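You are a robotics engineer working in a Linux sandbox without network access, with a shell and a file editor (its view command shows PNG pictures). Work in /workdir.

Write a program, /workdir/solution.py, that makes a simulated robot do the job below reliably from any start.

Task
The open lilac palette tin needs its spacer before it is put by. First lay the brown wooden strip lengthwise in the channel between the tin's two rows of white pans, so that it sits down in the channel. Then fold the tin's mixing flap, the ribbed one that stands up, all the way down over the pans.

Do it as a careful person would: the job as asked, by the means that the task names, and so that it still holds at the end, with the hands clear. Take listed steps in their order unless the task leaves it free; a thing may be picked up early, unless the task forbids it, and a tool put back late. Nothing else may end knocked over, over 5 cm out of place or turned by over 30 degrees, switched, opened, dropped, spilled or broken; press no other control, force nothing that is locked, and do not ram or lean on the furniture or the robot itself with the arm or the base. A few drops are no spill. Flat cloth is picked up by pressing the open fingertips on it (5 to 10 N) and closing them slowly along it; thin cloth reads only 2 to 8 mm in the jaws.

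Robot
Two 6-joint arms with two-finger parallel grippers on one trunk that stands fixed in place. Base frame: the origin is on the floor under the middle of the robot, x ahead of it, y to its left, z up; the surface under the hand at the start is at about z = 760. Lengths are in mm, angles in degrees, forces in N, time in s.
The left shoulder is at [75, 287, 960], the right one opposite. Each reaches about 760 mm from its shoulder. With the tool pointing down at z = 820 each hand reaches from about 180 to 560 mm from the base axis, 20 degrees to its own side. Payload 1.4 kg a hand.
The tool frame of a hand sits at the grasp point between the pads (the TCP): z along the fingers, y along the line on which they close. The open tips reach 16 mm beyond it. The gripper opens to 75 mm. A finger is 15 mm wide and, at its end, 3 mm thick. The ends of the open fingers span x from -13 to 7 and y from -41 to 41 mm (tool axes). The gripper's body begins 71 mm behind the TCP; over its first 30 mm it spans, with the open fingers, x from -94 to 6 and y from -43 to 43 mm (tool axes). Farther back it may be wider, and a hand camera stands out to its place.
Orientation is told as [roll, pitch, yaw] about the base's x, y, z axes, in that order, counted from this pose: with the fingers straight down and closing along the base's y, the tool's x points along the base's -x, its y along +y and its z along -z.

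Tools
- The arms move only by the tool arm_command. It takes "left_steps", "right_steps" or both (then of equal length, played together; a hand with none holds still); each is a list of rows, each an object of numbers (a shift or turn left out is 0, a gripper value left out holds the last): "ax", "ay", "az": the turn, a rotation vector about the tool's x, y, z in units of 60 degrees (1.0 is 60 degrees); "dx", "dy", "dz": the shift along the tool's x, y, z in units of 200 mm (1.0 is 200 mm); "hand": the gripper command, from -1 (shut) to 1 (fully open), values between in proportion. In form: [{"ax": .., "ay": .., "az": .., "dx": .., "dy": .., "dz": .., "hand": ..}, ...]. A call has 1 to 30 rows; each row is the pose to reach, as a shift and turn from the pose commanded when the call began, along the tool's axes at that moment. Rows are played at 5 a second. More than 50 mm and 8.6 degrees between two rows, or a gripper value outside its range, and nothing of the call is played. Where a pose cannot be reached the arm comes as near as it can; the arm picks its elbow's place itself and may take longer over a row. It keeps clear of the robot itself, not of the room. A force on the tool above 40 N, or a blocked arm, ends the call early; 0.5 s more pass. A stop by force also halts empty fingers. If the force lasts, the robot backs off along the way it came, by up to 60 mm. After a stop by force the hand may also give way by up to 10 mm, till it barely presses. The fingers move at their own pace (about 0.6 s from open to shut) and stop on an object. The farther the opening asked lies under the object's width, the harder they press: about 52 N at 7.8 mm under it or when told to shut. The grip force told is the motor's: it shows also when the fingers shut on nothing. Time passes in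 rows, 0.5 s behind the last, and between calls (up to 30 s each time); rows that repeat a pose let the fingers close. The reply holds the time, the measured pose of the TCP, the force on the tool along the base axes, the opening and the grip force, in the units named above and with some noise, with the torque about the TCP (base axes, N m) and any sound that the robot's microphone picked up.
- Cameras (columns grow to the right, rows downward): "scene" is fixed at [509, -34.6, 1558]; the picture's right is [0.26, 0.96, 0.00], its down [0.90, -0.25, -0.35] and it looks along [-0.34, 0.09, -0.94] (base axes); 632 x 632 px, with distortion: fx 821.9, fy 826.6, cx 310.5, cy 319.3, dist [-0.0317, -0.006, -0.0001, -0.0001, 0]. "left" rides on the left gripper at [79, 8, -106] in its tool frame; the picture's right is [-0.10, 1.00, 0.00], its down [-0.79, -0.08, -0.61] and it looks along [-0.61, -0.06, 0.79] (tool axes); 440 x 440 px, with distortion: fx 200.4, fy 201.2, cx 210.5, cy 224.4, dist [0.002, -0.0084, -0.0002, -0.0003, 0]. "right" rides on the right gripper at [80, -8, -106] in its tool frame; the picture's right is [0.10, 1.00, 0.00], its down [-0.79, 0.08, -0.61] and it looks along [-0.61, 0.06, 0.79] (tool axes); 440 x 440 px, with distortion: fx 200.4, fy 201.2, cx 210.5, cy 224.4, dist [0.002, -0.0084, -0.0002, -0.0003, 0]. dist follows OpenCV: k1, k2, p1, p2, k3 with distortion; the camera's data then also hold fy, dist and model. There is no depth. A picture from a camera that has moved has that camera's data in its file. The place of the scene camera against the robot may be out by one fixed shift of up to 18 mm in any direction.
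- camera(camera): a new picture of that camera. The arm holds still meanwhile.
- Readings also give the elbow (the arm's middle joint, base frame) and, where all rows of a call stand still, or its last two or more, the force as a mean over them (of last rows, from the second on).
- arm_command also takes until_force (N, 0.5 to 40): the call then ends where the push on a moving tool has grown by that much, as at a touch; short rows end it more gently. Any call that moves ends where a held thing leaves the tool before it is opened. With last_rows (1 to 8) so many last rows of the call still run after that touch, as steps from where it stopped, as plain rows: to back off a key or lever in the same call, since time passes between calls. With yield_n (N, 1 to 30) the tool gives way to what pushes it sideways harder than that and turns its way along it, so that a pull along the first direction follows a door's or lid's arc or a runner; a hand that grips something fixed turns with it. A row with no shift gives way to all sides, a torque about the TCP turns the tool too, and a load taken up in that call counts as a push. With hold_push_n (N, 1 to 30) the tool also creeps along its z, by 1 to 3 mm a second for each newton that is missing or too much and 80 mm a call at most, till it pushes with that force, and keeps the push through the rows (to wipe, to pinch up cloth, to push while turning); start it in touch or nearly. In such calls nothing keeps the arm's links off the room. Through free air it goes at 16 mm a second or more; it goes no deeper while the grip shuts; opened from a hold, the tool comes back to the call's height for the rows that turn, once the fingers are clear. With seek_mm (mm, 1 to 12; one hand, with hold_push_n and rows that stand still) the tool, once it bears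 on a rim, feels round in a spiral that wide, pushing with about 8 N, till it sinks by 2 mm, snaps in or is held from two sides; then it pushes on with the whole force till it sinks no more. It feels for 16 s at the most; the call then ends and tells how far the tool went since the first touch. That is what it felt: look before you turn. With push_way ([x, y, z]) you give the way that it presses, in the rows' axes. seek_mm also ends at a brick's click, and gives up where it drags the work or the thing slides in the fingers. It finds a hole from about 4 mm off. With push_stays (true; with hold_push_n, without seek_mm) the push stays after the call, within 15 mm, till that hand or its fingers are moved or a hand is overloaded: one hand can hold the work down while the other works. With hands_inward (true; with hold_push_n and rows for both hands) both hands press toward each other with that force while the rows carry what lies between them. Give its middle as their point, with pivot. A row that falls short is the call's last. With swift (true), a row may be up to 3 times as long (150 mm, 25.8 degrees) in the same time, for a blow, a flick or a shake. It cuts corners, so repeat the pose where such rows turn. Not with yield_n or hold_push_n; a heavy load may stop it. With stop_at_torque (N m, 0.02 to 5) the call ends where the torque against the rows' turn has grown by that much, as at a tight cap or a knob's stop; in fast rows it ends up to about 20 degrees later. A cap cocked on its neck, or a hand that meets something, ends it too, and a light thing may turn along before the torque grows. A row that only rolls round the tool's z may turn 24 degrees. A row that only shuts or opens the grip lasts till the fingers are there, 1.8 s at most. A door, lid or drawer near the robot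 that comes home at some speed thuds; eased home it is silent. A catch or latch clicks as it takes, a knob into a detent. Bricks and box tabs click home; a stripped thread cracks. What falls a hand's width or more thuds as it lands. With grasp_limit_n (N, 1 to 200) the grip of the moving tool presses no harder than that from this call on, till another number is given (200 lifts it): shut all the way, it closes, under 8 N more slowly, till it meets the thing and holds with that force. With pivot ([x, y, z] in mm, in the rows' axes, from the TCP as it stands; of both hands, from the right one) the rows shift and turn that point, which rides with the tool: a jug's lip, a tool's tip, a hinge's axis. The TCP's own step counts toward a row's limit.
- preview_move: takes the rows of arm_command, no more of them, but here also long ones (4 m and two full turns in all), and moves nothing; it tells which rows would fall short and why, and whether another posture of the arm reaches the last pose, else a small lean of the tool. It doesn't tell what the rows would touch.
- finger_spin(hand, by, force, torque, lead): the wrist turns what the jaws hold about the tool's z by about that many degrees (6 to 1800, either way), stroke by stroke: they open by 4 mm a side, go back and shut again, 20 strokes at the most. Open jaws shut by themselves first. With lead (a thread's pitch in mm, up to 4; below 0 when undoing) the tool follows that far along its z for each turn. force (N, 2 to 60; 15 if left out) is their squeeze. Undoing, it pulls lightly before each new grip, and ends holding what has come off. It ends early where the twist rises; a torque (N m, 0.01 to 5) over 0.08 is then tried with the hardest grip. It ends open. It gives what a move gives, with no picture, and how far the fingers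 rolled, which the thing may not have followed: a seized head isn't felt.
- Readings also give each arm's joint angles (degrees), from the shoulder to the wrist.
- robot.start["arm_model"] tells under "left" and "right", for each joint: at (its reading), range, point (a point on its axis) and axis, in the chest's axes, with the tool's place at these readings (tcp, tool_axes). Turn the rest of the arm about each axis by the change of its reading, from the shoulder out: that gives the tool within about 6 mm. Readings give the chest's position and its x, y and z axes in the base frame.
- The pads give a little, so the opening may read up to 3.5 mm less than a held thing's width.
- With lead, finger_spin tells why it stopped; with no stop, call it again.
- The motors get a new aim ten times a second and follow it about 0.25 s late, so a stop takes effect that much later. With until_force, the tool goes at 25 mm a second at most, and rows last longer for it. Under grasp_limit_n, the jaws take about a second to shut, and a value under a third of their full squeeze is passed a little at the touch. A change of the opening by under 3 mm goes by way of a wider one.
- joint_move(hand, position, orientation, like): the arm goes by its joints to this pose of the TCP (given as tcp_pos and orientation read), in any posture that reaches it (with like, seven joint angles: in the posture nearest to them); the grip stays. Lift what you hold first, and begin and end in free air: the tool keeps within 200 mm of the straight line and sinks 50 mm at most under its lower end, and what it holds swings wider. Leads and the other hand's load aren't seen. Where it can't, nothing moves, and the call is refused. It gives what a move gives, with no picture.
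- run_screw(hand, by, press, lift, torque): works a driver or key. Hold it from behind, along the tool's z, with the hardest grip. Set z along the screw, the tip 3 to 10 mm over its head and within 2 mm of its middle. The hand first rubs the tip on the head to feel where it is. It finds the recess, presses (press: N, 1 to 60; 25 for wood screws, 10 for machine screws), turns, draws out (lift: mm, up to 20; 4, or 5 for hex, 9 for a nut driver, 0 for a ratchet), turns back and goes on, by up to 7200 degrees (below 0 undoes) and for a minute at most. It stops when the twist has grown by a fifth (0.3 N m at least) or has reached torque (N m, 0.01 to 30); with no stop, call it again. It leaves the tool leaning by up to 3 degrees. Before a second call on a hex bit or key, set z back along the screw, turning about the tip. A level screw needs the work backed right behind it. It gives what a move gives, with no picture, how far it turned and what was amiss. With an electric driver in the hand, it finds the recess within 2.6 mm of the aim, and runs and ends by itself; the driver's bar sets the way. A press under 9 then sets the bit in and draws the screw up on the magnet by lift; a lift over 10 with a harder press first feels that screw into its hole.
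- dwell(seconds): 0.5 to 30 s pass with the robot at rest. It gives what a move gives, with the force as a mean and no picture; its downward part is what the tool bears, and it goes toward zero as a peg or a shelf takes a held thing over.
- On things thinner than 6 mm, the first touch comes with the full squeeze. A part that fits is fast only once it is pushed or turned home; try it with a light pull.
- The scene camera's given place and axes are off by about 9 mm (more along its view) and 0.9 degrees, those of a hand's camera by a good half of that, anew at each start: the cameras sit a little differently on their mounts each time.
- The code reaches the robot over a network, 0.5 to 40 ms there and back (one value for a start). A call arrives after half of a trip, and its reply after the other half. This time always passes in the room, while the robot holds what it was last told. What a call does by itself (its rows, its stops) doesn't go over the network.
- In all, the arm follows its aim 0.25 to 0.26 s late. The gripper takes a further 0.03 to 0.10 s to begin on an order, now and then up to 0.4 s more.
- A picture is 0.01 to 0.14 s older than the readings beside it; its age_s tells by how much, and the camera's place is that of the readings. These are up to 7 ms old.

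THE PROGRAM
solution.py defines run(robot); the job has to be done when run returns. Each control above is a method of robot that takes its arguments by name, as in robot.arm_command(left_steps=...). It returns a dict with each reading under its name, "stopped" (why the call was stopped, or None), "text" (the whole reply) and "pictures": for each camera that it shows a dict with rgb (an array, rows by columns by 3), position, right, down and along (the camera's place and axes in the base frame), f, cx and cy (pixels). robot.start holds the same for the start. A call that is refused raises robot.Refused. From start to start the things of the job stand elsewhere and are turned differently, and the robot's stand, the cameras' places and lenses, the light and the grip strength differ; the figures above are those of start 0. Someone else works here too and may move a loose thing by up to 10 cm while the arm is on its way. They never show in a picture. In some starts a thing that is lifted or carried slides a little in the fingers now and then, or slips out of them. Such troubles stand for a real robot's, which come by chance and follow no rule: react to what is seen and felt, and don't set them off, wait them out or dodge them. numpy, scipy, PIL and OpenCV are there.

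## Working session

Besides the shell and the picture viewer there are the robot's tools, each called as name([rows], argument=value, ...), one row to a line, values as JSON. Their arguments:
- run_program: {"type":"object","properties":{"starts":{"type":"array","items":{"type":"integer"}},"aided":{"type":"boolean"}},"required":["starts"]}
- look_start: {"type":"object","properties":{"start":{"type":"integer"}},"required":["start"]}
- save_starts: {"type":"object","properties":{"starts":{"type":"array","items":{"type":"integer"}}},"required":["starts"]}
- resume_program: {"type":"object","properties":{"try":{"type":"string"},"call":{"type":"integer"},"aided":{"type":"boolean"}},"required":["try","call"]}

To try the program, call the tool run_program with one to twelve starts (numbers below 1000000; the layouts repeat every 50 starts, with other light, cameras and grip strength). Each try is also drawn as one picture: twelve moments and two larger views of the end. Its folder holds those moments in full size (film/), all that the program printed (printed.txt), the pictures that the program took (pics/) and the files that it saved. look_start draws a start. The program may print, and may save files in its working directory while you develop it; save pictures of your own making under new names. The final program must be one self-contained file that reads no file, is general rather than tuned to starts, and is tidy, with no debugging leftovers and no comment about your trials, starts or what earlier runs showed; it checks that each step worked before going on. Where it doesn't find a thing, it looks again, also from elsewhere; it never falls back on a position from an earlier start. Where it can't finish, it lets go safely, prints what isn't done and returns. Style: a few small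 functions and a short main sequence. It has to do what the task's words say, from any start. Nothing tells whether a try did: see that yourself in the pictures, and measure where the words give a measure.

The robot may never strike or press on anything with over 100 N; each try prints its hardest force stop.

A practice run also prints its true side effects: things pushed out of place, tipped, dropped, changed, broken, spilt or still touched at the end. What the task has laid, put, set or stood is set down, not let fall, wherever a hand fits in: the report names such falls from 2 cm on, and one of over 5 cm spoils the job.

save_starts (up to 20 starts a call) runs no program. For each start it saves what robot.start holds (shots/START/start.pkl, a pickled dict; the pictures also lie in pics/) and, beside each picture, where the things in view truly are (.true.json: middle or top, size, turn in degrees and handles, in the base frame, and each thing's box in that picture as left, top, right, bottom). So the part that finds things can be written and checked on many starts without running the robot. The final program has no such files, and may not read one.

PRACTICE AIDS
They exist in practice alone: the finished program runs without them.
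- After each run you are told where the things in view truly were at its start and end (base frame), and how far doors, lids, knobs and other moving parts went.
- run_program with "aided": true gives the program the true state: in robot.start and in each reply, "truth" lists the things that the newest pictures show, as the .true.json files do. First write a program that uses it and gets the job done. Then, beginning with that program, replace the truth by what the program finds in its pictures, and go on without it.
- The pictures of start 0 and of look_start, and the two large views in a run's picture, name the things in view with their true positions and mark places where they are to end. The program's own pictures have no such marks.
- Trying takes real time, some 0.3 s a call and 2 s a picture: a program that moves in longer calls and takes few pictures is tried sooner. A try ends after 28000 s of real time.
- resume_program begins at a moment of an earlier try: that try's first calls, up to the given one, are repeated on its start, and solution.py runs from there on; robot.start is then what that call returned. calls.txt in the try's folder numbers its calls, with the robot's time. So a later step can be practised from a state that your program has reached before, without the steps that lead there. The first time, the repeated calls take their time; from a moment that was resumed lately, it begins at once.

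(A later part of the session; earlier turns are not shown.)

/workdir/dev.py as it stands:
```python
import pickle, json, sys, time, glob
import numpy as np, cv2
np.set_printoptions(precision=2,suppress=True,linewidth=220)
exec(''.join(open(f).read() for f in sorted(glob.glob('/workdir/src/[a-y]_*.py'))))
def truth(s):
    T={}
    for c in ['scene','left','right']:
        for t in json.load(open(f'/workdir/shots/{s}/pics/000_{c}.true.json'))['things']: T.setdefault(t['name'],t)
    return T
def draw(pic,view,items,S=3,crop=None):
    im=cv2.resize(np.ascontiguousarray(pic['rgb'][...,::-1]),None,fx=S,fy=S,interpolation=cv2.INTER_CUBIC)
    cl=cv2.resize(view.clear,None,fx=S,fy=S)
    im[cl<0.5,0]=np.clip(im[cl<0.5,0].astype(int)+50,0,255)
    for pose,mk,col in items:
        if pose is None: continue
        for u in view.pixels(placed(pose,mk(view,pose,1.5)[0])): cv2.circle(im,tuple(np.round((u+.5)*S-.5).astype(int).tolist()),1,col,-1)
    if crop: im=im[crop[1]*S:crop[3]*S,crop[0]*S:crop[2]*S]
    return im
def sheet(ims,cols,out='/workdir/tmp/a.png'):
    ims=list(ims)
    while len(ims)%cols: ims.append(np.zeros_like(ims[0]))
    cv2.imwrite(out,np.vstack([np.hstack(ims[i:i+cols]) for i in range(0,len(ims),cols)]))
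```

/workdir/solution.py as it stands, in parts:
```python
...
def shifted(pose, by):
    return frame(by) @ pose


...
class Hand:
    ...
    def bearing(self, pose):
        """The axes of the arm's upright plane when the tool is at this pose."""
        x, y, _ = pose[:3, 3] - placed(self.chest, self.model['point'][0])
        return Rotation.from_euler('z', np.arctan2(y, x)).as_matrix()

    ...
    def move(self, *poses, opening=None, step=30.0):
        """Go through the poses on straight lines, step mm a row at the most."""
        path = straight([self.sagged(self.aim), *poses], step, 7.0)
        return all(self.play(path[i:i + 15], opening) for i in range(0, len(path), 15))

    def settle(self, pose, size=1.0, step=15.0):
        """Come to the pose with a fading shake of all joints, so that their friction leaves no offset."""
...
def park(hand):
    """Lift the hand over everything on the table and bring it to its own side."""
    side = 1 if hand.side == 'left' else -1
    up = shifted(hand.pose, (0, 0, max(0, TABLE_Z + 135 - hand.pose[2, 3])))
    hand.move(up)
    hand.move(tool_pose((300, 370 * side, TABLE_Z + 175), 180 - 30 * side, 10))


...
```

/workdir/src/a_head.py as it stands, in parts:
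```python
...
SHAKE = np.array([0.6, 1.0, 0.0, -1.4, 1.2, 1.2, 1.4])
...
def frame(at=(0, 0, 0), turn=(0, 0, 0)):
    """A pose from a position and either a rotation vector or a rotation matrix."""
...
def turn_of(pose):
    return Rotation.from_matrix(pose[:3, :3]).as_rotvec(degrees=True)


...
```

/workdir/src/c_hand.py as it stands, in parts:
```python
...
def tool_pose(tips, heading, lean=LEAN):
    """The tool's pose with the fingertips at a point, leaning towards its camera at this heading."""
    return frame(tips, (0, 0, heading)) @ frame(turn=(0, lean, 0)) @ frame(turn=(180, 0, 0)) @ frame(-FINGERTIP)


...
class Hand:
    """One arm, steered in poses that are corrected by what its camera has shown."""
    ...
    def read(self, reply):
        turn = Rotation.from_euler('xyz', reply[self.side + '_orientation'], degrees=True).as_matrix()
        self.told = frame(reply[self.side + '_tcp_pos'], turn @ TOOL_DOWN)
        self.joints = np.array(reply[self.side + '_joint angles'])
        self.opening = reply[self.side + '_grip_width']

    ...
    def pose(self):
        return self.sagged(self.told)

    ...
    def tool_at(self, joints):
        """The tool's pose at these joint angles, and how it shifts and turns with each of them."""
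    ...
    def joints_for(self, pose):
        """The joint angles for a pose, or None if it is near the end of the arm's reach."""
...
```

run_program(starts=[0], aided=true)

```text
start 0: the program ran to its end; ended at 72 s after 64 calls; force stops 0; side effects: none; picture: runs/006_start0/film.png
truly, at the start (base frame, mm): wooden strip middle [343.0, 111.0, 766.0], turned -154.0 degrees; pan rack channel top [409.0, -55.0, 765.0], turned -90.0 degrees; mixing flap middle [369.0, -55.0, 809.0], turned to 100.0 degrees (shut 0.0, open 184.0); pan rack spring tab middle [380.0, -105.0, 769.0], turned to -1.3 degrees (shut -5.0, open 12.0); pan rack spring tab middle [380.0, -88.0, 769.0], turned to -1.3 degrees (shut -5.0, open 12.0); half pan middle [390.0, -105.0, 770.0], turned -90.0 degrees; pan rack spring tab middle [380.0, -72.0, 769.0], turned to -1.3 degrees (shut -5.0, open 12.0); half pan middle [390.0, -88.0, 770.0], turned -90.0 degrees; half pan middle [390.0, -72.0, 770.0], turned -90.0 degrees; pan rack spring tab middle [380.0, -55.0, 769.0], turned to -1.3 degrees (shut -5.0, open 12.0); half pan middle [390.0, -55.0, 770.0], turned -90.0 degrees; pan rack spring tab middle [380.0, -38.0, 769.0], turned to -1.3 degrees (shut -5.0, open 12.0); half pan middle [390.0, -38.0, 770.0], turned -90.0 degrees; half pan middle [427.0, -105.0, 770.0], turned -90.0 degrees; pan rack spring tab middle [380.0, -22.0, 769.0], turned to -1.3 degrees (shut -5.0, open 12.0); half pan middle [427.0, -88.0, 770.0], turned -90.0 degrees
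truly, at the end (base frame, mm): wooden strip middle [410.0, -56.0, 774.0], turned -90.0 degrees; pan rack channel top [409.0, -55.0, 765.0], turned -90.0 degrees; mixing flap middle [409.0, -55.0, 783.0], turned to 10.6 degrees (shut 0.0, open 184.0); steel ruler middle [410.0, 490.0, 761.0], turned -89.0 degrees; pencil middle [455.0, 469.0, 763.0], turned -93.0 degrees; paint tube middle [552.0, -389.0, 769.0], turned -91.0 degrees; paint tube middle [552.0, -333.0, 769.0], turned -89.0 degrees; paint tube middle [553.0, -413.0, 769.0], turned -86.0 degrees; paint tube middle [554.0, -306.0, 769.0], turned -90.0 degrees; watercolour paper sheet middle [545.0, 450.0, 760.0]; paint tube middle [550.0, -274.0, 769.0], turned -87.0 degrees; paint tube middle [562.0, -437.0, 769.0], turned -78.0 degrees; tube cap middle [591.0, -410.0, 774.0], turned -86.0 degrees; half pan middle [428.0, -105.0, 770.0], turned -90.0 degrees; pan rack spring tab middle [438.0, -105.0, 769.0], turned to -1.1 degrees (shut -5.0, open 12.0); tube cap middle [599.0, -429.0, 774.0], turned -78.0 degrees
truly, parts that move: mixing flap turns from 0 (shut) to 184 (open) degrees: 100 at the start, 9.5 to 100.1 on the way, 10.6 at the end; pan rack spring tab turns from -5 (shut) to 12 (open) degrees: -1.3 at the start, -1.4 to -1.3 on the way, -1.4 at the end; pan rack spring tab turns from -5 (shut) to 12 (open) degrees: -1.3 at the start, -1.3 to -1.3 on the way, -1.3 at the end; pan rack spring tab turns from -5 (shut) to 12 (open) degrees: -1.3 at the start, -1.3 to -1.3 on the way, -1.3 at the end; pan rack spring tab turns from -5 (shut) to 12 (open) degrees: -1.3 at the start, -1.3 to -1.3 on the way, -1.3 at the end; pan rack spring tab turns from -5 (shut) to 12 (open) degrees: -1.3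 at the start, -1.3 to -1.3 on the way, -1.3 at the end; pan rack spring tab turns from -5 (shut) to 12 (open) degrees: -1.3 at the start, -1.3 to -1.3 on the way, -1.3 at the end; pan rack spring tab turns from -5 (shut) to 12 (open) degrees: -1.3 at the start, -1.3 to -1.1 on the way, -1.1 at the end
8] F [-0.6, 0.1, 0.0] w 20.9  
   [40] picture right [([410.0, -56.0, 774.0], -90.0, 50, None), ([369.0, -55.0, 809.0], None, None, 100.0)]
   [41] r 53.6 [411.9, -58.4, 822.4] [3.9, -19.5, 90.4] F [0.0, -0.1, -1.8] w 20.9  
   [42] picture right [([410.0, -56.0, 774.0], -90.0, 50, None), ([369.0, -55.0, 809.0], None, None, 100.1)]
   [43] r 54.6 [403.4, -83.8, 869.7] [2.8, -20.7, 90.6] F [6.3, 3.5, -0.7] w 74.7  
   [44] picture right [([410.0, -56.0, 774.0], -90.0, 50, None), ([369.0, -55.0, 809.0], None, None, 100.1)]
      fit tin_marks [411.3 -56.3 770.3] [0.1 0.1 1.5] 0.87
   [45] r 55.9 [336.8, -80.8, 871.4] [3.7, -21.3, 90.5] F [4.7, 1.0, -1.4] w 0.0  
   [46] r 56.9 [342.3, -77.5, 832.1] [2.9, -21.8, 90.6] F [-2.2, -1.1, 1.7] w 0.0  
   [47] picture right [([410.0, -56.0, 774.0], -90.0, 50, None), ([369.0, -55.0, 809.0], None, None, 100.1)]
   [48] r 59.4 [383.9, -78.4, 834.5] [3.0, -21.1, 90.5] F [-3.5, -1.8, 0.4] w 0.0  
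   [49] picture right [([410.0, -56.0, 774.0], -90.0, 49, None), ([382.0, -55.0, 809.0], None, None, 77.6)]
   [50] r 61.2 [407.6, -77.0, 823.7] [2.5, -21.3, 90.5] F [-4.0, -1.6, 0.6] w 0.0  
   [51] picture right [([410.0, -56.0, 774.0], -90.0, 49, None), ([400.0, -55.0, 800.0], None, None, 42.6)]
   [52] r 63.4 [420.2, -78.1, 801.3] [3.2, -21.1, 90.2] F [-5.1, -1.5, 3.8] w 0.0  
   [53] picture right [([410.0, -56.0, 773.0], -90.0, 49, None), ([409.0, -55.0, 783.0], None, None, 10.0)]
   [54] r 64.2 [420.3, -78.0, 800.9] [3.2, -21.1, 90.2] F [-5.4, -1.1, 5.9] w 0.0  
   [55] r 64.9 [420.3, -78.2, 800.4] [3.2, -21.1, 90.2] F [-5.0, -2.2, 7.3] w 0.0  
tips [  8.2 -21.9  13.4]
   [56] picture right [([410.0, -56.0, 773.0], -90.0, 50, None), ([409.0, -55.0, 783.0], None, None, 9.5)]
   [57] r 65.8 [417.3, -79.8, 828.7] [4.6, -20.4, 89.6] F [1.5, 0.6, -3.0] w 0.0  
   [58] r 66.8 [404.5, -99.6, 881.8] [2.7, -21.3, 90.3] F [4.5, 2.6, 0.3] w 74.7  
   [59] picture right [([410.0, -56.0, 774.0], -90.0, 49, None), ([409.0, -55.0, 783.0], None, None, 10.6)]
   [60] r 68.2 [416.0, -155.7, 808.0] [2.2, -21.6, 90.8] F [1.3, 0.6, 3.6] w 74.7  
   [61] picture right [([410.0, -56.0, 774.0], -90.0, 49, None), ([409.0, -55.0, 783.0], None, None, 10.6)]
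   [62] r 69.3 [415.0, -156.9, 886.2] [3.4, -21.1, 90.3] F [-1.6, -0.5, -1.9] w 74.7  
   [63] r 71.7 [303.4, -369.1, 949.0] [2.8, -10.9, 30.0] F [0.1, 0.6, -0.1] w 74.7  
   [64] picture scene [([410.0, -56.0, 774.0], -90.0, 49, None), ([409.0, -55.0, 783.0], None, None, 10.6)]
cpu 6.349536183
```

```bash
cd /workdir; head -75 runs/006_start0/printed.txt | cut -c1-150; python3 show.py 2 4 crop=100,70,340,290 006_start0:15-61
```

```text
      fit <lambda> [ 2.7 -4.4 -2.2] [ 0.1  0.1 -0.1] 0.96
      fit <lambda> [ 2.6  2.5 -1.8] [-0.  0.  0.] 0.93
   [1] l 1.1 [257.6, 86.5, 1013.1] [-0.6, 0.1, -0.1] F [0.1, -0.7, -0.3] w 75.4  
   [2] l 3.7 [302.1, 369.2, 951.8] [0.4, -10.0, -30.1] F [-0.3, -1.2, 1.7] w 75.4  
   [3] r 4.4 [308.7, -123.4, 955.9] [0.3, 0.2, 0.2] F [-0.7, 0.0, 0.5] w 75.1  
   [4] r 6.7 [301.5, -369.6, 951.1] [-0.1, -9.7, 29.7] F [4.7, 0.2, 1.0] w 75.1  
   [5] picture scene [([343.0, 111.0, 766.0], -154.0, 0, None), ([369.0, -55.0, 809.0], None, None, 100.0)]
      fit tin_marks [405.9 -55.9 763.1] [ 1.6 -1.4 -0.7] 0.86
      fit strip_marks [341.  111.8 759.1] [ 0.7 -0.1 24.5] 0.66
   [6] r 9.9 [395.3, -102.6, 893.3] [0.0, -19.6, 88.6] F [-2.7, -2.2, 1.1] w 75.1  
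   [7] picture right [([343.0, 111.0, 766.0], -154.0, 0, None), ([369.0, -55.0, 809.0], None, None, 100.0)]
      fit tin_marks [404.8 -50.7 770.1] [1.5 2.4 2. ] 0.98
sag [-2.5 -1.4  0. ]
   [8] r 11.1 [401.3, -76.9, 872.4] [2.7, -21.2, 90.5] F [-6.5, -3.1, -0.9] w 75.1  
   [9] picture right [([343.0, 111.0, 766.0], -154.0, 0, None), ([369.0, -55.0, 809.0], None, None, 100.0)]
      fit tin_marks [410.6 -53.7 770.8] [ 0.3 -0.2  1.8] 0.93
sag [-2.6 -1.1  0. ]
   [10] r 13.8 [335.0, 106.3, 915.1] [2.2, -17.9, 25.3] F [-5.2, -10.5, -3.2] w 36.0  
   [11] r 15.0 [336.5, 109.3, 848.6] [2.4, -18.2, 25.2] F [0.1, -0.6, 2.4] w 36.0  
   [12] picture right [([343.0, 111.0, 766.0], -154.0, 0, None), ([369.0, -55.0, 809.0], None, None, 100.0)]
      fit strip_marks [350.1 106.8 764.5] [-0.1  2.4 27.5] 1.00
   [13] r 18.2 [341.8, 102.7, 801.6] [1.9, -17.7, 27.0] F [-0.8, -1.2, 0.7] w 36.0  
   [14] picture right [([343.0, 111.0, 766.0], -154.0, 0, None), ([369.0, -55.0, 809.0], None, None, 100.0)]
      fit strip_marks [350.8 109.6 764.2] [   0.1   -2.4 -152.5] 0.97
   [15] r 21.4 [343.9, 105.2, 780.2] [1.8, -17.5, 26.7] F [0.4, 0.4, 0.5] w 36.0  
   [16] picture right [([343.0, 111.0, 766.0], -154.0, 0, None), ([369.0, -55.0, 809.0], None, None, 100.0)]
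      fit strip_marks [352.2 110.5 764.1] [   0.3   -1.9 -152.5] 0.95
vision says table at tcp z 775.7523139199811
   [17] r 22.3 [345.0, 106.9, 780.3] [2.0, -18.0, 26.6] F [-0.2, 0.4, 0.9] w 36.0  
   [18] r 23.0 [346.1, 108.5, 779.5] [2.2, -18.3, 26.6] F [-0.8, -1.6, 1.5] w 36.0  
   [19] r 23.8 [346.2, 109.2, 778.6] [2.3, -18.4, 26.6] F [-0.8, -0.4, 3.1] w 36.0  
touch True 778.6
   [20] picture right [([343.0, 111.0, 766.0], -154.0, 0, None), ([369.0, -55.0, 809.0], None, None, 100.0)]
      fit strip_marks [351.3 110.6 763.7] [   0.6   -2.  -152.4] 0.95
   [21] r 26.7 [344.4, 107.6, 781.8] [1.7, -17.9, 27.4] F [3.2, 3.3, 0.3] w 36.0  
   [22] picture right [([343.0, 111.0, 766.0], -154.0, 0, None), ([369.0, -55.0, 809.0], None, None, 100.0)]
      fit strip_marks [351.9 110.5 764.3] [   0.5   -1.8 -152.4] 0.95
strip in hand [-7.   0.3 -0.9]
   [23] r 28.0 [344.4, 106.8, 781.8] [1.7, -17.7, 27.3] F [-0.6, -2.1, 0.1] w 13.8  
   [24] r 29.4 [341.7, 102.7, 802.8] [1.2, -16.9, 27.4] F [0.2, -0.9, -3.2] w 13.8  
   [25] picture right [([340.0, 107.0, 786.0], -154.0, 1, None), ([369.0, -55.0, 809.0], None, None, 100.0)]
      fit strip_marks [349.1 106.5 784.8] [   1.1   -2.7 -152.8] 0.92
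   [26] r 33.1 [298.2, -179.9, 802.9] [2.1, -21.7, 90.6] F [5.0, 2.6, -2.1] w 13.8  
   [27] r 35.6 [408.2, -64.7, 805.8] [2.3, -22.3, 91.0] F [-4.2, -3.1, 0.1] w 13.8  
   [28] picture right [([407.0, -63.0, 792.0], -90.0, 3, None), ([369.0, -55.0, 809.0], None, None, 100.0)]
      fit strip_marks [408.5 -60.7 788.5] [  0.6   1.8 -88.3] 1.00
      fit tin_marks [410.5 -53.9 772. ] [-0.2  0.1  1.5] 0.89
   strip ends in tin [ -2.1 -60.8  14.5  -2.4  47.1  18.3] tips [-1.4 -9.7 17.3]
   [29] r 38.6 [412.0, -57.0, 803.3] [2.9, -20.6, 90.6] F [0.1, 0.6, 0.1] w 13.8  
   [30] picture right [([411.0, -56.0, 789.0], -90.0, 1, None), ([369.0, -55.0, 809.0], None, None, 100.0)]
      fit strip_marks [412.1 -53.6 785.3] [  0.    0.5 -88.5] 1.00
      fit tin_marks [410.6 -54.4 772.3] [-0.2  0.1  1.6] 0.86
   strip ends in tin [  1.4 -53.3  12.3   1.6  54.7  13.7] tips [ 2.4 -2.4 14.3]
   [31] r 41.7 [411.2, -58.1, 801.4] [3.1, -20.1, 90.7] F [-1.8, -1.9, -0.1] w 13.8  
   [32] picture right [([410.0, -56.0, 788.0], -90.0, 0, None), ([369.0, -55.0, 809.0], None, None, 100.0)]
      fit strip_marks [411.3 -54.4 783.4] [ -0.1   0.  -88.3] 1.00
      fit tin_marks [410.8 -54.8 772.3] [-0.1  0.1  1.6] 0.84
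   strip ends in tin [  0.6 -53.6  10.9   0.3  54.4  11.2] tips [ 1.4 -2.8 12.5]
   [33] r 44.7 [411.6, -57.5, 797.6] [3.3, -20.1, 90.5] F [-1.3, -1.4, 0.1] w 13.8  
   [34] picture right [([410.0, -56.0, 784.0], -90.0, 0, None), ([369.0, -55.0, 809.0], None, None, 100.0)]
      fit strip_marks [411.5 -53.9 779.2] [ -0.3   0.1 -88.5] 1.00
      fit tin_marks [410.8 -55.  772.4] [-0.2  0.1  1.6] 0.85
   strip ends in tin [  0.6 -52.9   6.5   0.8  55.1   7.1] tips [ 1.6 -2.3  8.4]
   [35] r 47.8 [412.2, -59.1, 797.0] [3.2, -19.8, 90.8] F [-0.8, -0.5, 0.2] w 13.8  
   [36] picture right [([410.0, -57.0, 783.0], -90.0, 0, None), ([369.0, -55.0, 809.0], None, None, 100.0)]
      fit strip_marks [412.1 -55.4 778.7] [ -0.2   0.  -88.3] 1.00
      fit tin_marks [411.2 -55.5 772.5] [-0.1  0.2  1.5] 0.82
   strip ends in tin [  1.  -54.    6.    0.7  54.    6.3] tips [ 1.8 -3.6  7.9]
   [37] r 51.0 [413.7, -57.4, 793.6] [2.9, -20.2, 90.6] F [-3.6, -2.5, 1.3] w 13.8  
   [38] picture right [([412.0, -56.0, 780.0], -90.0, 0, None), ([369.0, -55.0, 809.0], None, None, 100.0)]
      fit strip_marks [414.  -52.8 774.5] [  0.    0.7 -88.6] 0.97
      fit tin_marks [410.7 -54.8 772.2] [-0.3  0.1  1.5] 0.80
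   strip ends in tin [  3.2 -52.    1.4   3.4  55.9   3.2] tips [ 4.1 -2.2  4.6]
   [39] r 52.6 [414.1, -56.5, 793.6] [2.7, -20.2, 90.8] F [-0.6, 0.1, 0.0] w 20.9  
   [40] picture right [([410.0, -56.0, 774.0], -90.0, 50, None), ([369.0, -55.0, 809.0], None, None, 100.0)]
```

View /workdir/tmp/a.png

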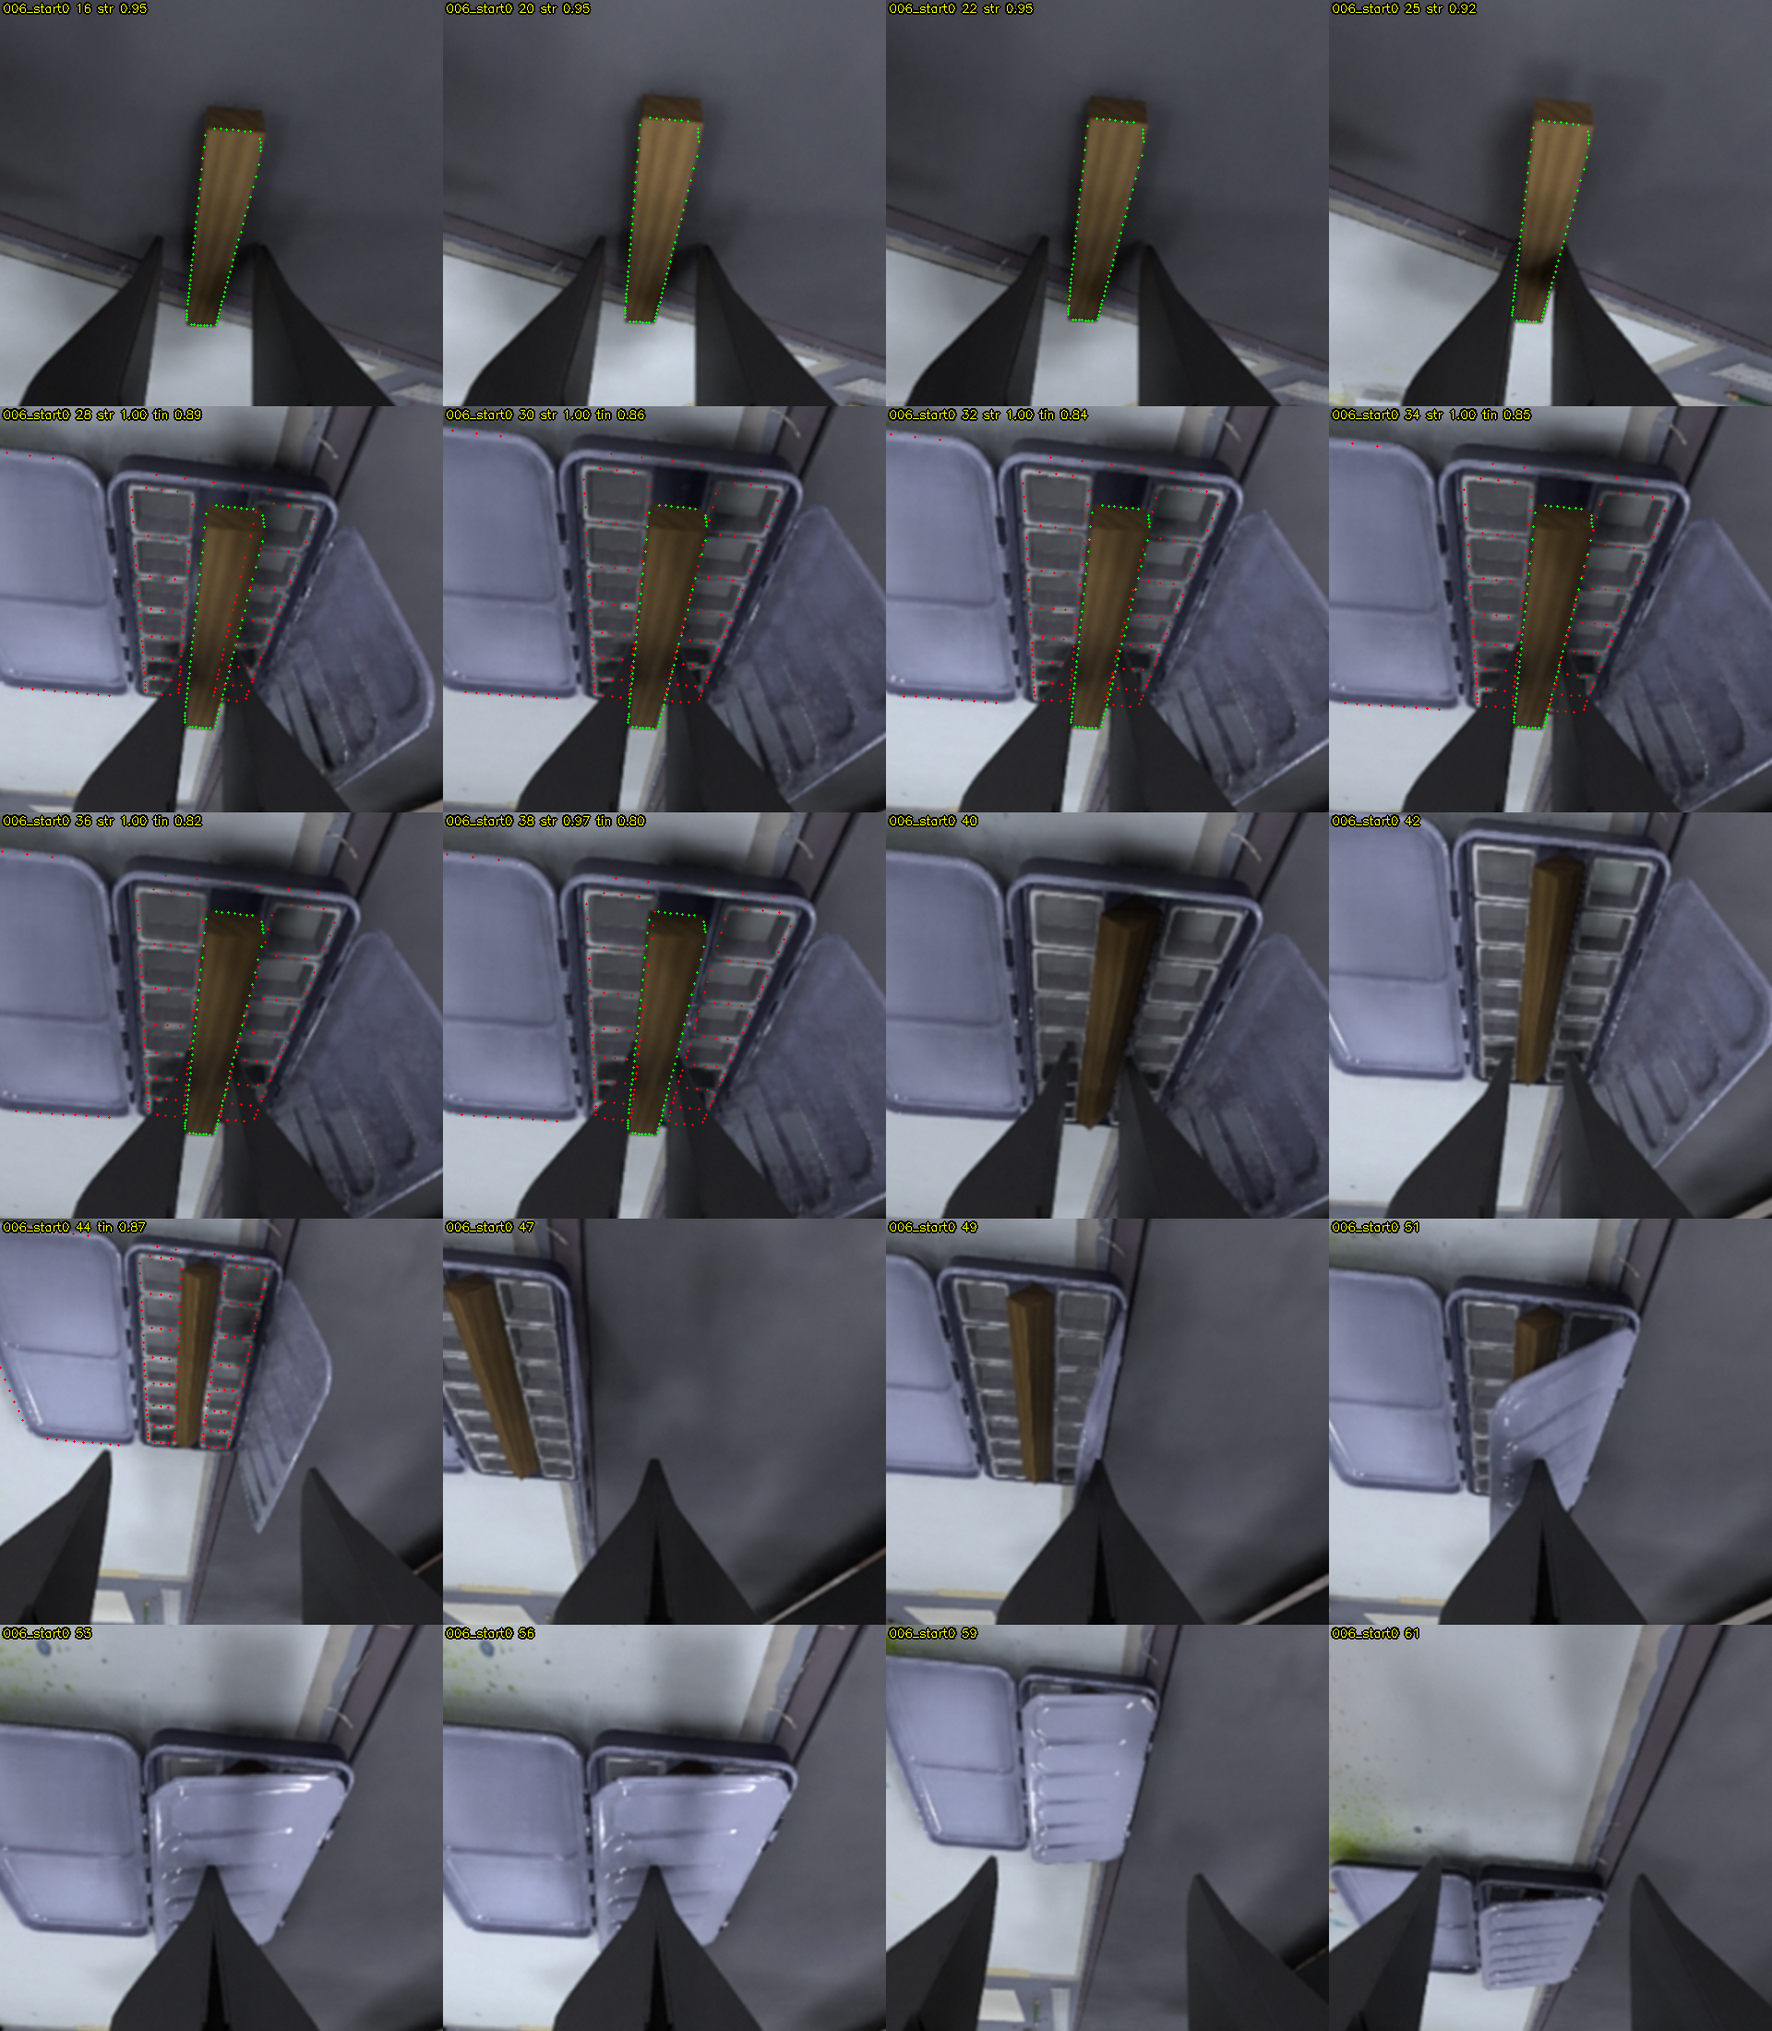

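```bash
cd /workdir; python3 - <<'E'
import cv2,numpy as np
def c(f,x,y,w=70,g=0.7):
    i=cv2.imread(f)[y:y+w,x:x+w]; i=cv2.resize(i,(560,560),interpolation=cv2.INTER_CUBIC); i=i.astype(float); i=np.clip((i/np.percentile(i,99))**g*255,0,255).astype(np.uint8); return i
import glob
fs=sorted(glob.glob('runs/006_start0/pics/*right.png')); print([f[-13:] for f in fs])
ims=[c(fs[9],190,100),c(fs[14],190,100),c(fs[2],200,95),c('runs/004_start2/pics/041_right.png',190,130),c('runs/005_start2/pics/022_left.png',340,110,90),c('runs/005_start2/pics/033_right.png',20,30,100)]
cv2.imwrite('tmp/a.png',np.vstack([np.hstack(ims[:3]),np.hstack(ims[3:])]))
E
```

```text
['000_right.png', '008_right.png', '010_right.png', '014_right.png', '016_right.png', '019_right.png', '023_right.png', '026_right.png', '029_right.png', '033_right.png', '036_right.png', '038_right.png', '041_right.png', '043_right.png', '046_right.png', '048_right.png', '050_right.png', '052_right.png', '056_right.png', '058_right.png', '060_right.png', '063_right.png', '066_right.png', '069_right.png', '071_right.png']
```

View /workdir/tmp/a.png

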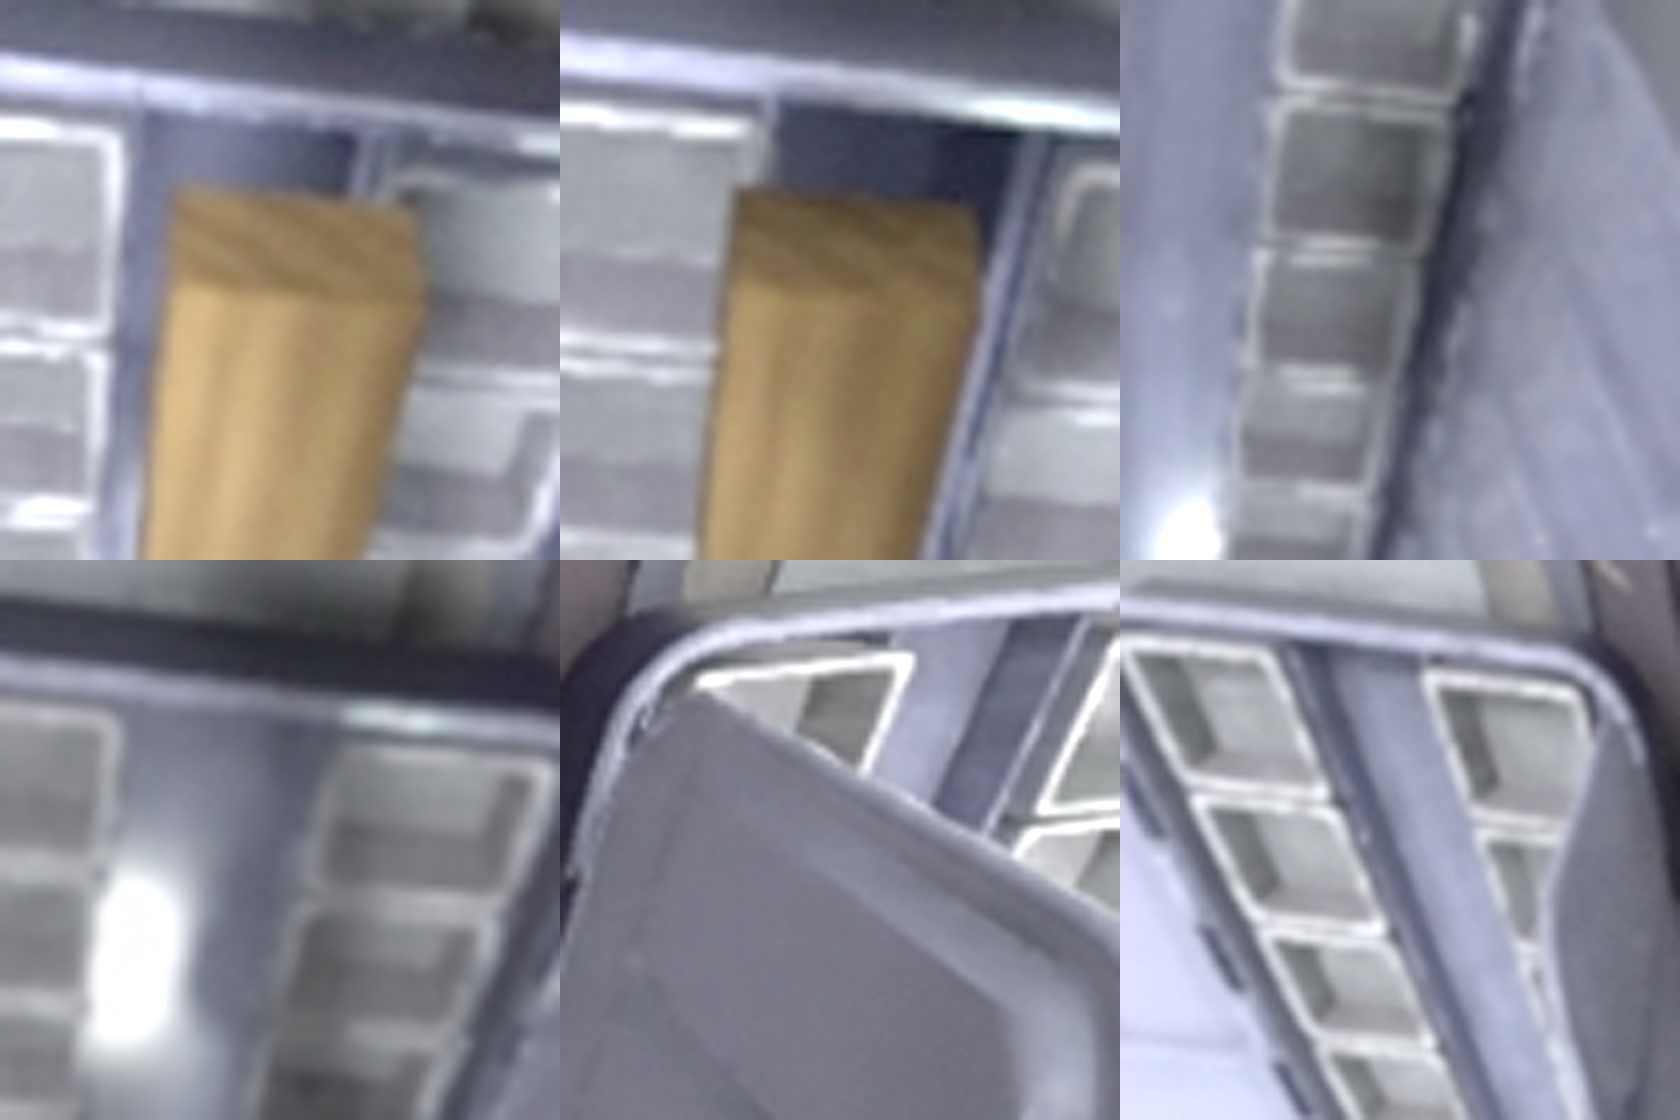

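```bash
cd /workdir; cat > jl.py <<'E'
from dev import *
def ikq(H,pose,q):
    for _ in range(6):
        now,J=H.tool_at(q); m=np.r_[pose[:3,3]-now[:3,3],turn_of(pose@np.linalg.inv(now))]
        q=q+np.linalg.lstsq(J,m,rcond=1e-3)[0]
    return q
def go(run,side='right',lo=0,hi=999):
    L,F=pickle.load(open(f'runs/{run}/log.pkl','rb'))
    class R: pass
    r=R(); r.start=L[0][2]; H=Hand(r,side); C=H.told.copy(); last=H.joints
    for i,(n,kw,rep,_) in enumerate(L):
        if n=='arm_command' and side+'_steps' in kw:
            rows=kw[side+'_steps']; w=rows[-1]
            C=C@frame([w['dx']*200,w['dy']*200,w['dz']*200],[w['ax']*60,w['ay']*60,w['az']*60]); H.read(rep)
            qc=ikq(H,C,H.joints); q=ikq(H,H.told,H.joints); k=[0,1,3,4,5,6]
            if lo<=i<=hi: print(i,len(rows),'lag',(qc-q)[k],'moved',(q-last)[k].round(1),'xyz',(C-H.told)[:3,3].round(1))
            last=q
    return H
if __name__=='__main__':
    H=go(sys.argv[1],*sys.argv[2:3],*map(int,sys.argv[3:]))
E
python3 jl.py 006_start0; python3 - <<'E'
from dev import *
class R: pass
r=R(); r.start=pickle.load(open('shots/0/start.pkl','rb')); A=Hand(r,'right')
for p in [(409,-55),(409,-105),(509,-5),(459,-55)]:
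    q=A.joints_for(tool_pose((p[0],p[1]-8,780),-90)); J=A.tool_at(q)[1][:,[0,1,3,4,5,6]]
    print(p,q); print(J[:3]); print(' dq per 10mm down',np.linalg.solve(J,[0,0,-10,0,0,0]),' per mm x',np.linalg.solve(J,[1,0,0,0,0,0]),'shake',J@SHAKE[[0,1,3,4,5,6]])
E
```

```text
3 1 lag [-0.01 -0.01  0.01 -0.    0.   -0.01] moved [-0.  -0.   0.  -0.  -0.1 -0. ] xyz [-0.  -0.1 -0. ]
4 9 lag [ 0.04 -0.06 -0.04 -0.02 -0.31 -0.24] moved [-44.6 -19.4  21.4  -9.3  -6.2 -73.7] xyz [0.6 0.8 0.4]
6 10 lag [ 0.01  0.16  0.19 -0.34 -0.47 -0.67] moved [ 42.3  27.3 -18.7 -11.5 -10.3 -15.5] xyz [ 0.   1.4 -1.6]
8 2 lag [ 0.28  0.29 -0.12 -0.15 -0.13 -0.24] moved [ 1.6  6.6 -4.8 -0.1 -2.8 -0.8] xyz [-0.4  2.4 -1.4]
10 10 lag [ 0.11  0.82 -0.93  0.48  0.27  0.04] moved [ 25.5  14.9 -33.9  10.9  26.7  88.4] xyz [ 0.4  1.  -2.4]
11 3 lag [ 0.06  0.51  0.37 -0.16  0.26 -0.05] moved [  0.    2.   11.7 -14.1   0.    0.1] xyz [-1.1 -2.  -5.9]
13 13 lag [-0.05  0.14 -0.14 -0.06  0.06  0.01] moved [-0.9  3.2  5.1 -8.  -0.6 -2.5] xyz [ 0.9  0.2 -0.4]
15 12 lag [ 0.07 -0.16  0.29 -0.49  0.09 -0.14] moved [-0.   2.9 -0.3 -2.4  0.1  0.3] xyz [0.3 0.8 0.3]
17 1 lag [ 0.03  0.27  0.41 -0.52  0.   -0.19] moved [ 0.  -0.   0.1 -0.6  0.1  0.1] xyz [-0.8 -0.9 -3.8]
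18 1 lag [ 0.04  0.47  0.76 -0.71  0.05 -0.13] moved [-0.   0.2 -0.1 -0.4 -0.  -0.1] xyz [-1.9 -2.5 -7. ]
19 1 lag [ 0.01  0.77  0.93 -1.05  0.08 -0.13] moved [ 0.   0.1  0.  -0.3 -0.   0. ] xyz [ -1.9  -3.2 -10.1]
21 11 lag [-0.1  -0.4   0.41 -0.32 -0.03  0.19] moved [ 0.1 -0.2 -0.5  1.3  0.1 -0.5] xyz [ 0.6 -0.2  1.6]
23 2 lag [-0.01 -0.41  0.46 -0.53  0.06  0.15] moved [-0.1  0.  -0.1  0.2 -0.1  0. ] xyz [0.6 0.6 1.6]
24 4 lag [-0.11 -0.86 -0.77  0.4  -0.09  0.15] moved [ 0.  -2.1 -1.2  4.3  0.1  0. ] xyz [ 3.3  3.7 10.6]
26 15 lag [-0.24 -0.67  0.19  0.51 -0.51 -0.43] moved [-32.8 -39.8  64.3 -15.1 -27.6 -94.2] xyz [-1.4 -0.2  2.3]
27 10 lag [ 0.14  0.63 -1.21  0.74  0.37  0.36] moved [  8.8  26.2 -40.7  11.2   0.5   8.9] xyz [2.1 1.4 0.3]
29 11 lag [-0.06 -0.13  0.2  -0.04 -0.14  0.03] moved [ 1.1  2.6 -4.1  2.4  1.4  1.2] xyz [-0.6 -0.4  0.2]
31 11 lag [-0.01  0.23 -0.16  0.03 -0.11  0.07] moved [ 0.1  0.3 -0.1  0.3  0.3 -0.2] xyz [ 0.   0.3 -0.9]
33 11 lag [-0.09 -0.02 -0.19  0.26 -0.1  -0.11] moved [ 0.   0.6 -0.1 -0.4 -0.1  0.2] xyz [ 0.4 -0.2  0.9]
35 11 lag [-0.02 -0.01 -0.02 -0.11 -0.17  0.08] moved [-0.1  0.1 -0.1  0.2  0.3 -0.4] xyz [0.3 0.7 0.2]
37 11 lag [-0.02  0.37  0.14 -0.15 -0.01 -0.09] moved [ 0.   0.4  0.2 -1.2 -0.1  0.4] xyz [-1.  -0.8 -3.2]
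39 2 lag [-0.13  0.33  0.21 -0.03 -0.11 -0.05] moved [ 0.1  0.  -0.1 -0.1  0.1 -0. ] xyz [-1.4 -1.7 -3.2]
41 2 lag [-0.06 -0.92 -0.3   0.26 -0.13 -0.12] moved [-0.1 -2.2 -3.4  7.  -0.  -0.1] xyz [2.6 1.5 7.9]
43 2 lag [-0.25 -1.16  0.34  0.7  -0.5  -0.19] moved [-2.6 -9.   3.4  5.  -0.8 -2.5] xyz [-2.3 -1.8  6.3]
45 3 lag [ 0.39 -0.59  0.08 -0.15  0.47  0.6 ] moved [  5.3 -11.5  16.5  -6.5  -0.2   5.5] xyz [-0.3  1.4  3. ]
46 2 lag [-0.16  0.56 -0.16  0.07  0.32 -0.17] moved [-0.1  4.3  3.9 -9.2  0.   0.1] xyz [ 0.9 -1.8 -2.8]
48 10 lag [-0.26  0.41 -0.2  -0.34 -0.31 -0.23] moved [ -3.4   6.9 -11.4   6.1  -0.   -3.5] xyz [ 2.2  0.3 -1.6]
50 6 lag [-0.3   0.57 -0.47  0.28 -0.44 -0.45] moved [-1.5  4.9 -5.2  0.3 -0.1 -1.4] xyz [ 1.2 -0.5 -1.8]
52 8 lag [-0.3   1.47 -0.36 -1.42 -0.33 -0.52] moved [-1.   4.9 -2.7 -1.1 -0.3 -1. ] xyz [ 4.7  1.  -8.5]
54 1 lag [-0.3   1.83 -0.07 -2.06 -0.33 -0.53] moved [ 0.   0.1 -0.  -0.1  0.   0. ] xyz [  4.6   0.8 -12.1]
55 1 lag [-0.28  2.24  0.12 -2.67 -0.33 -0.5 ] moved [-0.   0.   0.1 -0.1 -0.  -0. ] xyz [  4.6   1.  -15.6]
57 2 lag [-0.1  -0.91 -0.54  0.39 -0.16 -0.31] moved [-0.  -2.1 -3.5  7.1 -0.   0.1] xyz [3.5 1.4 8.6]
58 2 lag [-0.39 -0.79  0.7   0.29 -0.42 -0.69] moved [-1.6 -9.8  3.   5.4 -0.2 -1.7] xyz [-2.3 -3.   2.2]
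60 4 lag [-0.3   0.06  1.   -0.75 -0.42 -0.27] moved [ -8.3   4.5  11.2 -13.   -1.   -9.1] xyz [-2.8 -1.8 -4. ]
62 3 lag [-0.04 -0.7  -0.33  0.15 -0.15 -0.13] moved [ -0.1  -5.9 -10.1  17.3   0.1  -0. ] xyz [2.  0.8 5.9]
63 9 lag [ 0.02 -0.25  0.06  0.14  0.26  0.46] moved [-34.1 -28.8  20.5   6.1  11.4  26.4] xyz [-1.1 -0.1  0.8]
(409, -55) [ 32.35  37.77   0.    96.47  34.73  73.21 -56.02]
[[-4.13 -2.41 -5.48 -3.6   1.62 -0.77]
 [ 6.09 -1.52 -3.47 -2.28 -2.48  0.  ]
 [ 0.   -7.01 -4.19 -0.39 -0.22  0.  ]]
 dq per 10mm down [ 0.    1.11  0.7  -1.81  0.   -0.  ]  per mm x [-0.07  0.16 -0.29  0.15 -0.01 -0.08] shake [-0.65  1.28 -1.89 -1.42  0.52 -0.94]
(409, -105) [ 26.11  33.65  -0.   103.44  33.81  72.11 -62.46]
[[-3.26 -2.56 -6.   -3.83  1.34 -0.77]
 [ 6.09 -1.25 -2.94 -1.88 -2.65  0.  ]
 [ 0.   -6.55 -4.   -0.32 -0.24  0.  ]]
 dq per 10mm down [ 0.    1.19  0.7  -1.89 -0.   -0.  ]  per mm x [-0.06  0.17 -0.28  0.14 -0.01 -0.07] shake [-0.17  1.09 -1.63 -1.42  0.68 -0.91]
(509, -5) [ 31.12  65.38  -0.    45.02  58.94  72.97 -57.28]
[[-5.   -2.44 -4.08 -3.65  1.57 -0.77]
 [ 7.83 -1.47 -2.46 -2.2  -2.52  0.  ]
 [ 0.   -8.94 -4.75 -0.38 -0.23  0.  ]]
 dq per 10mm down [-0.    0.48  1.34 -1.82 -0.    0.  ]  per mm x [-0.06  0.36 -0.71  0.37 -0.01 -0.06] shake [-3.29  1.02 -3.02 -1.42  0.55 -0.94]
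(459, -55) [ 28.99  46.64  -0.    80.54  42.81  72.59 -59.48]
[[-4.13 -2.49 -5.26 -3.73  1.47 -0.77]
 [ 6.96 -1.38 -2.91 -2.07 -2.58  0.  ]
 [ 0.   -7.74 -4.39 -0.36 -0.23  0.  ]]
 dq per 10mm down [-0.    0.94  0.76 -1.7  -0.    0.  ]  per mm x [-0.06  0.19 -0.36  0.18 -0.01 -0.06] shake [-1.39  1.31 -2.3  -1.42  0.61 -0.92]
```

```bash
cd /workdir; cat > exp2.py <<'E'
def run(robot):
    T={t['name']:t for t in robot.start['truth']}
    tin=frame(np.array(T['pan rack channel']['top'])+[0,0,10+25])
    L=Hand(robot,'left'); A=Hand(robot,'right'); park(L)
    g=tin@tool_pose((0,-8,0),-90)
    A.move(shifted(g,(0,0,90)),opening=15)
    for step,gain,rows in ((3,0,1),(3,0,3),(2,1,2),(3,1,3)):
        print('---',step,gain,rows)
        A.move(shifted(g,(0,0,25))); A.settle(shifted(g,(0,0,22)),1.4); A.settle(shifted(g,(0,0,22)),1.4)
        for k in range(18):
            miss=g[:3,3]-A.pose[:3,3]; print('miss',miss.round(1))
            if miss[2]>-.4: break
            rad=A.bearing(A.pose)[:,0]; side=rad*np.clip(gain*miss[0]/rad[0],-1,1)*(A.told[2,3]-A.aim[2,3]>3)
            A.move(shifted(A.aim,side+(0,0,max(miss[2],-step))),step=3.3/rows)
        A.move(A.aim); A.move(A.aim)
E
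cat src/[a-d]_*.py exp2.py src/z_debug.py > solution.py; python3 -m py_compile solution.py
```

```text
(no output)
```

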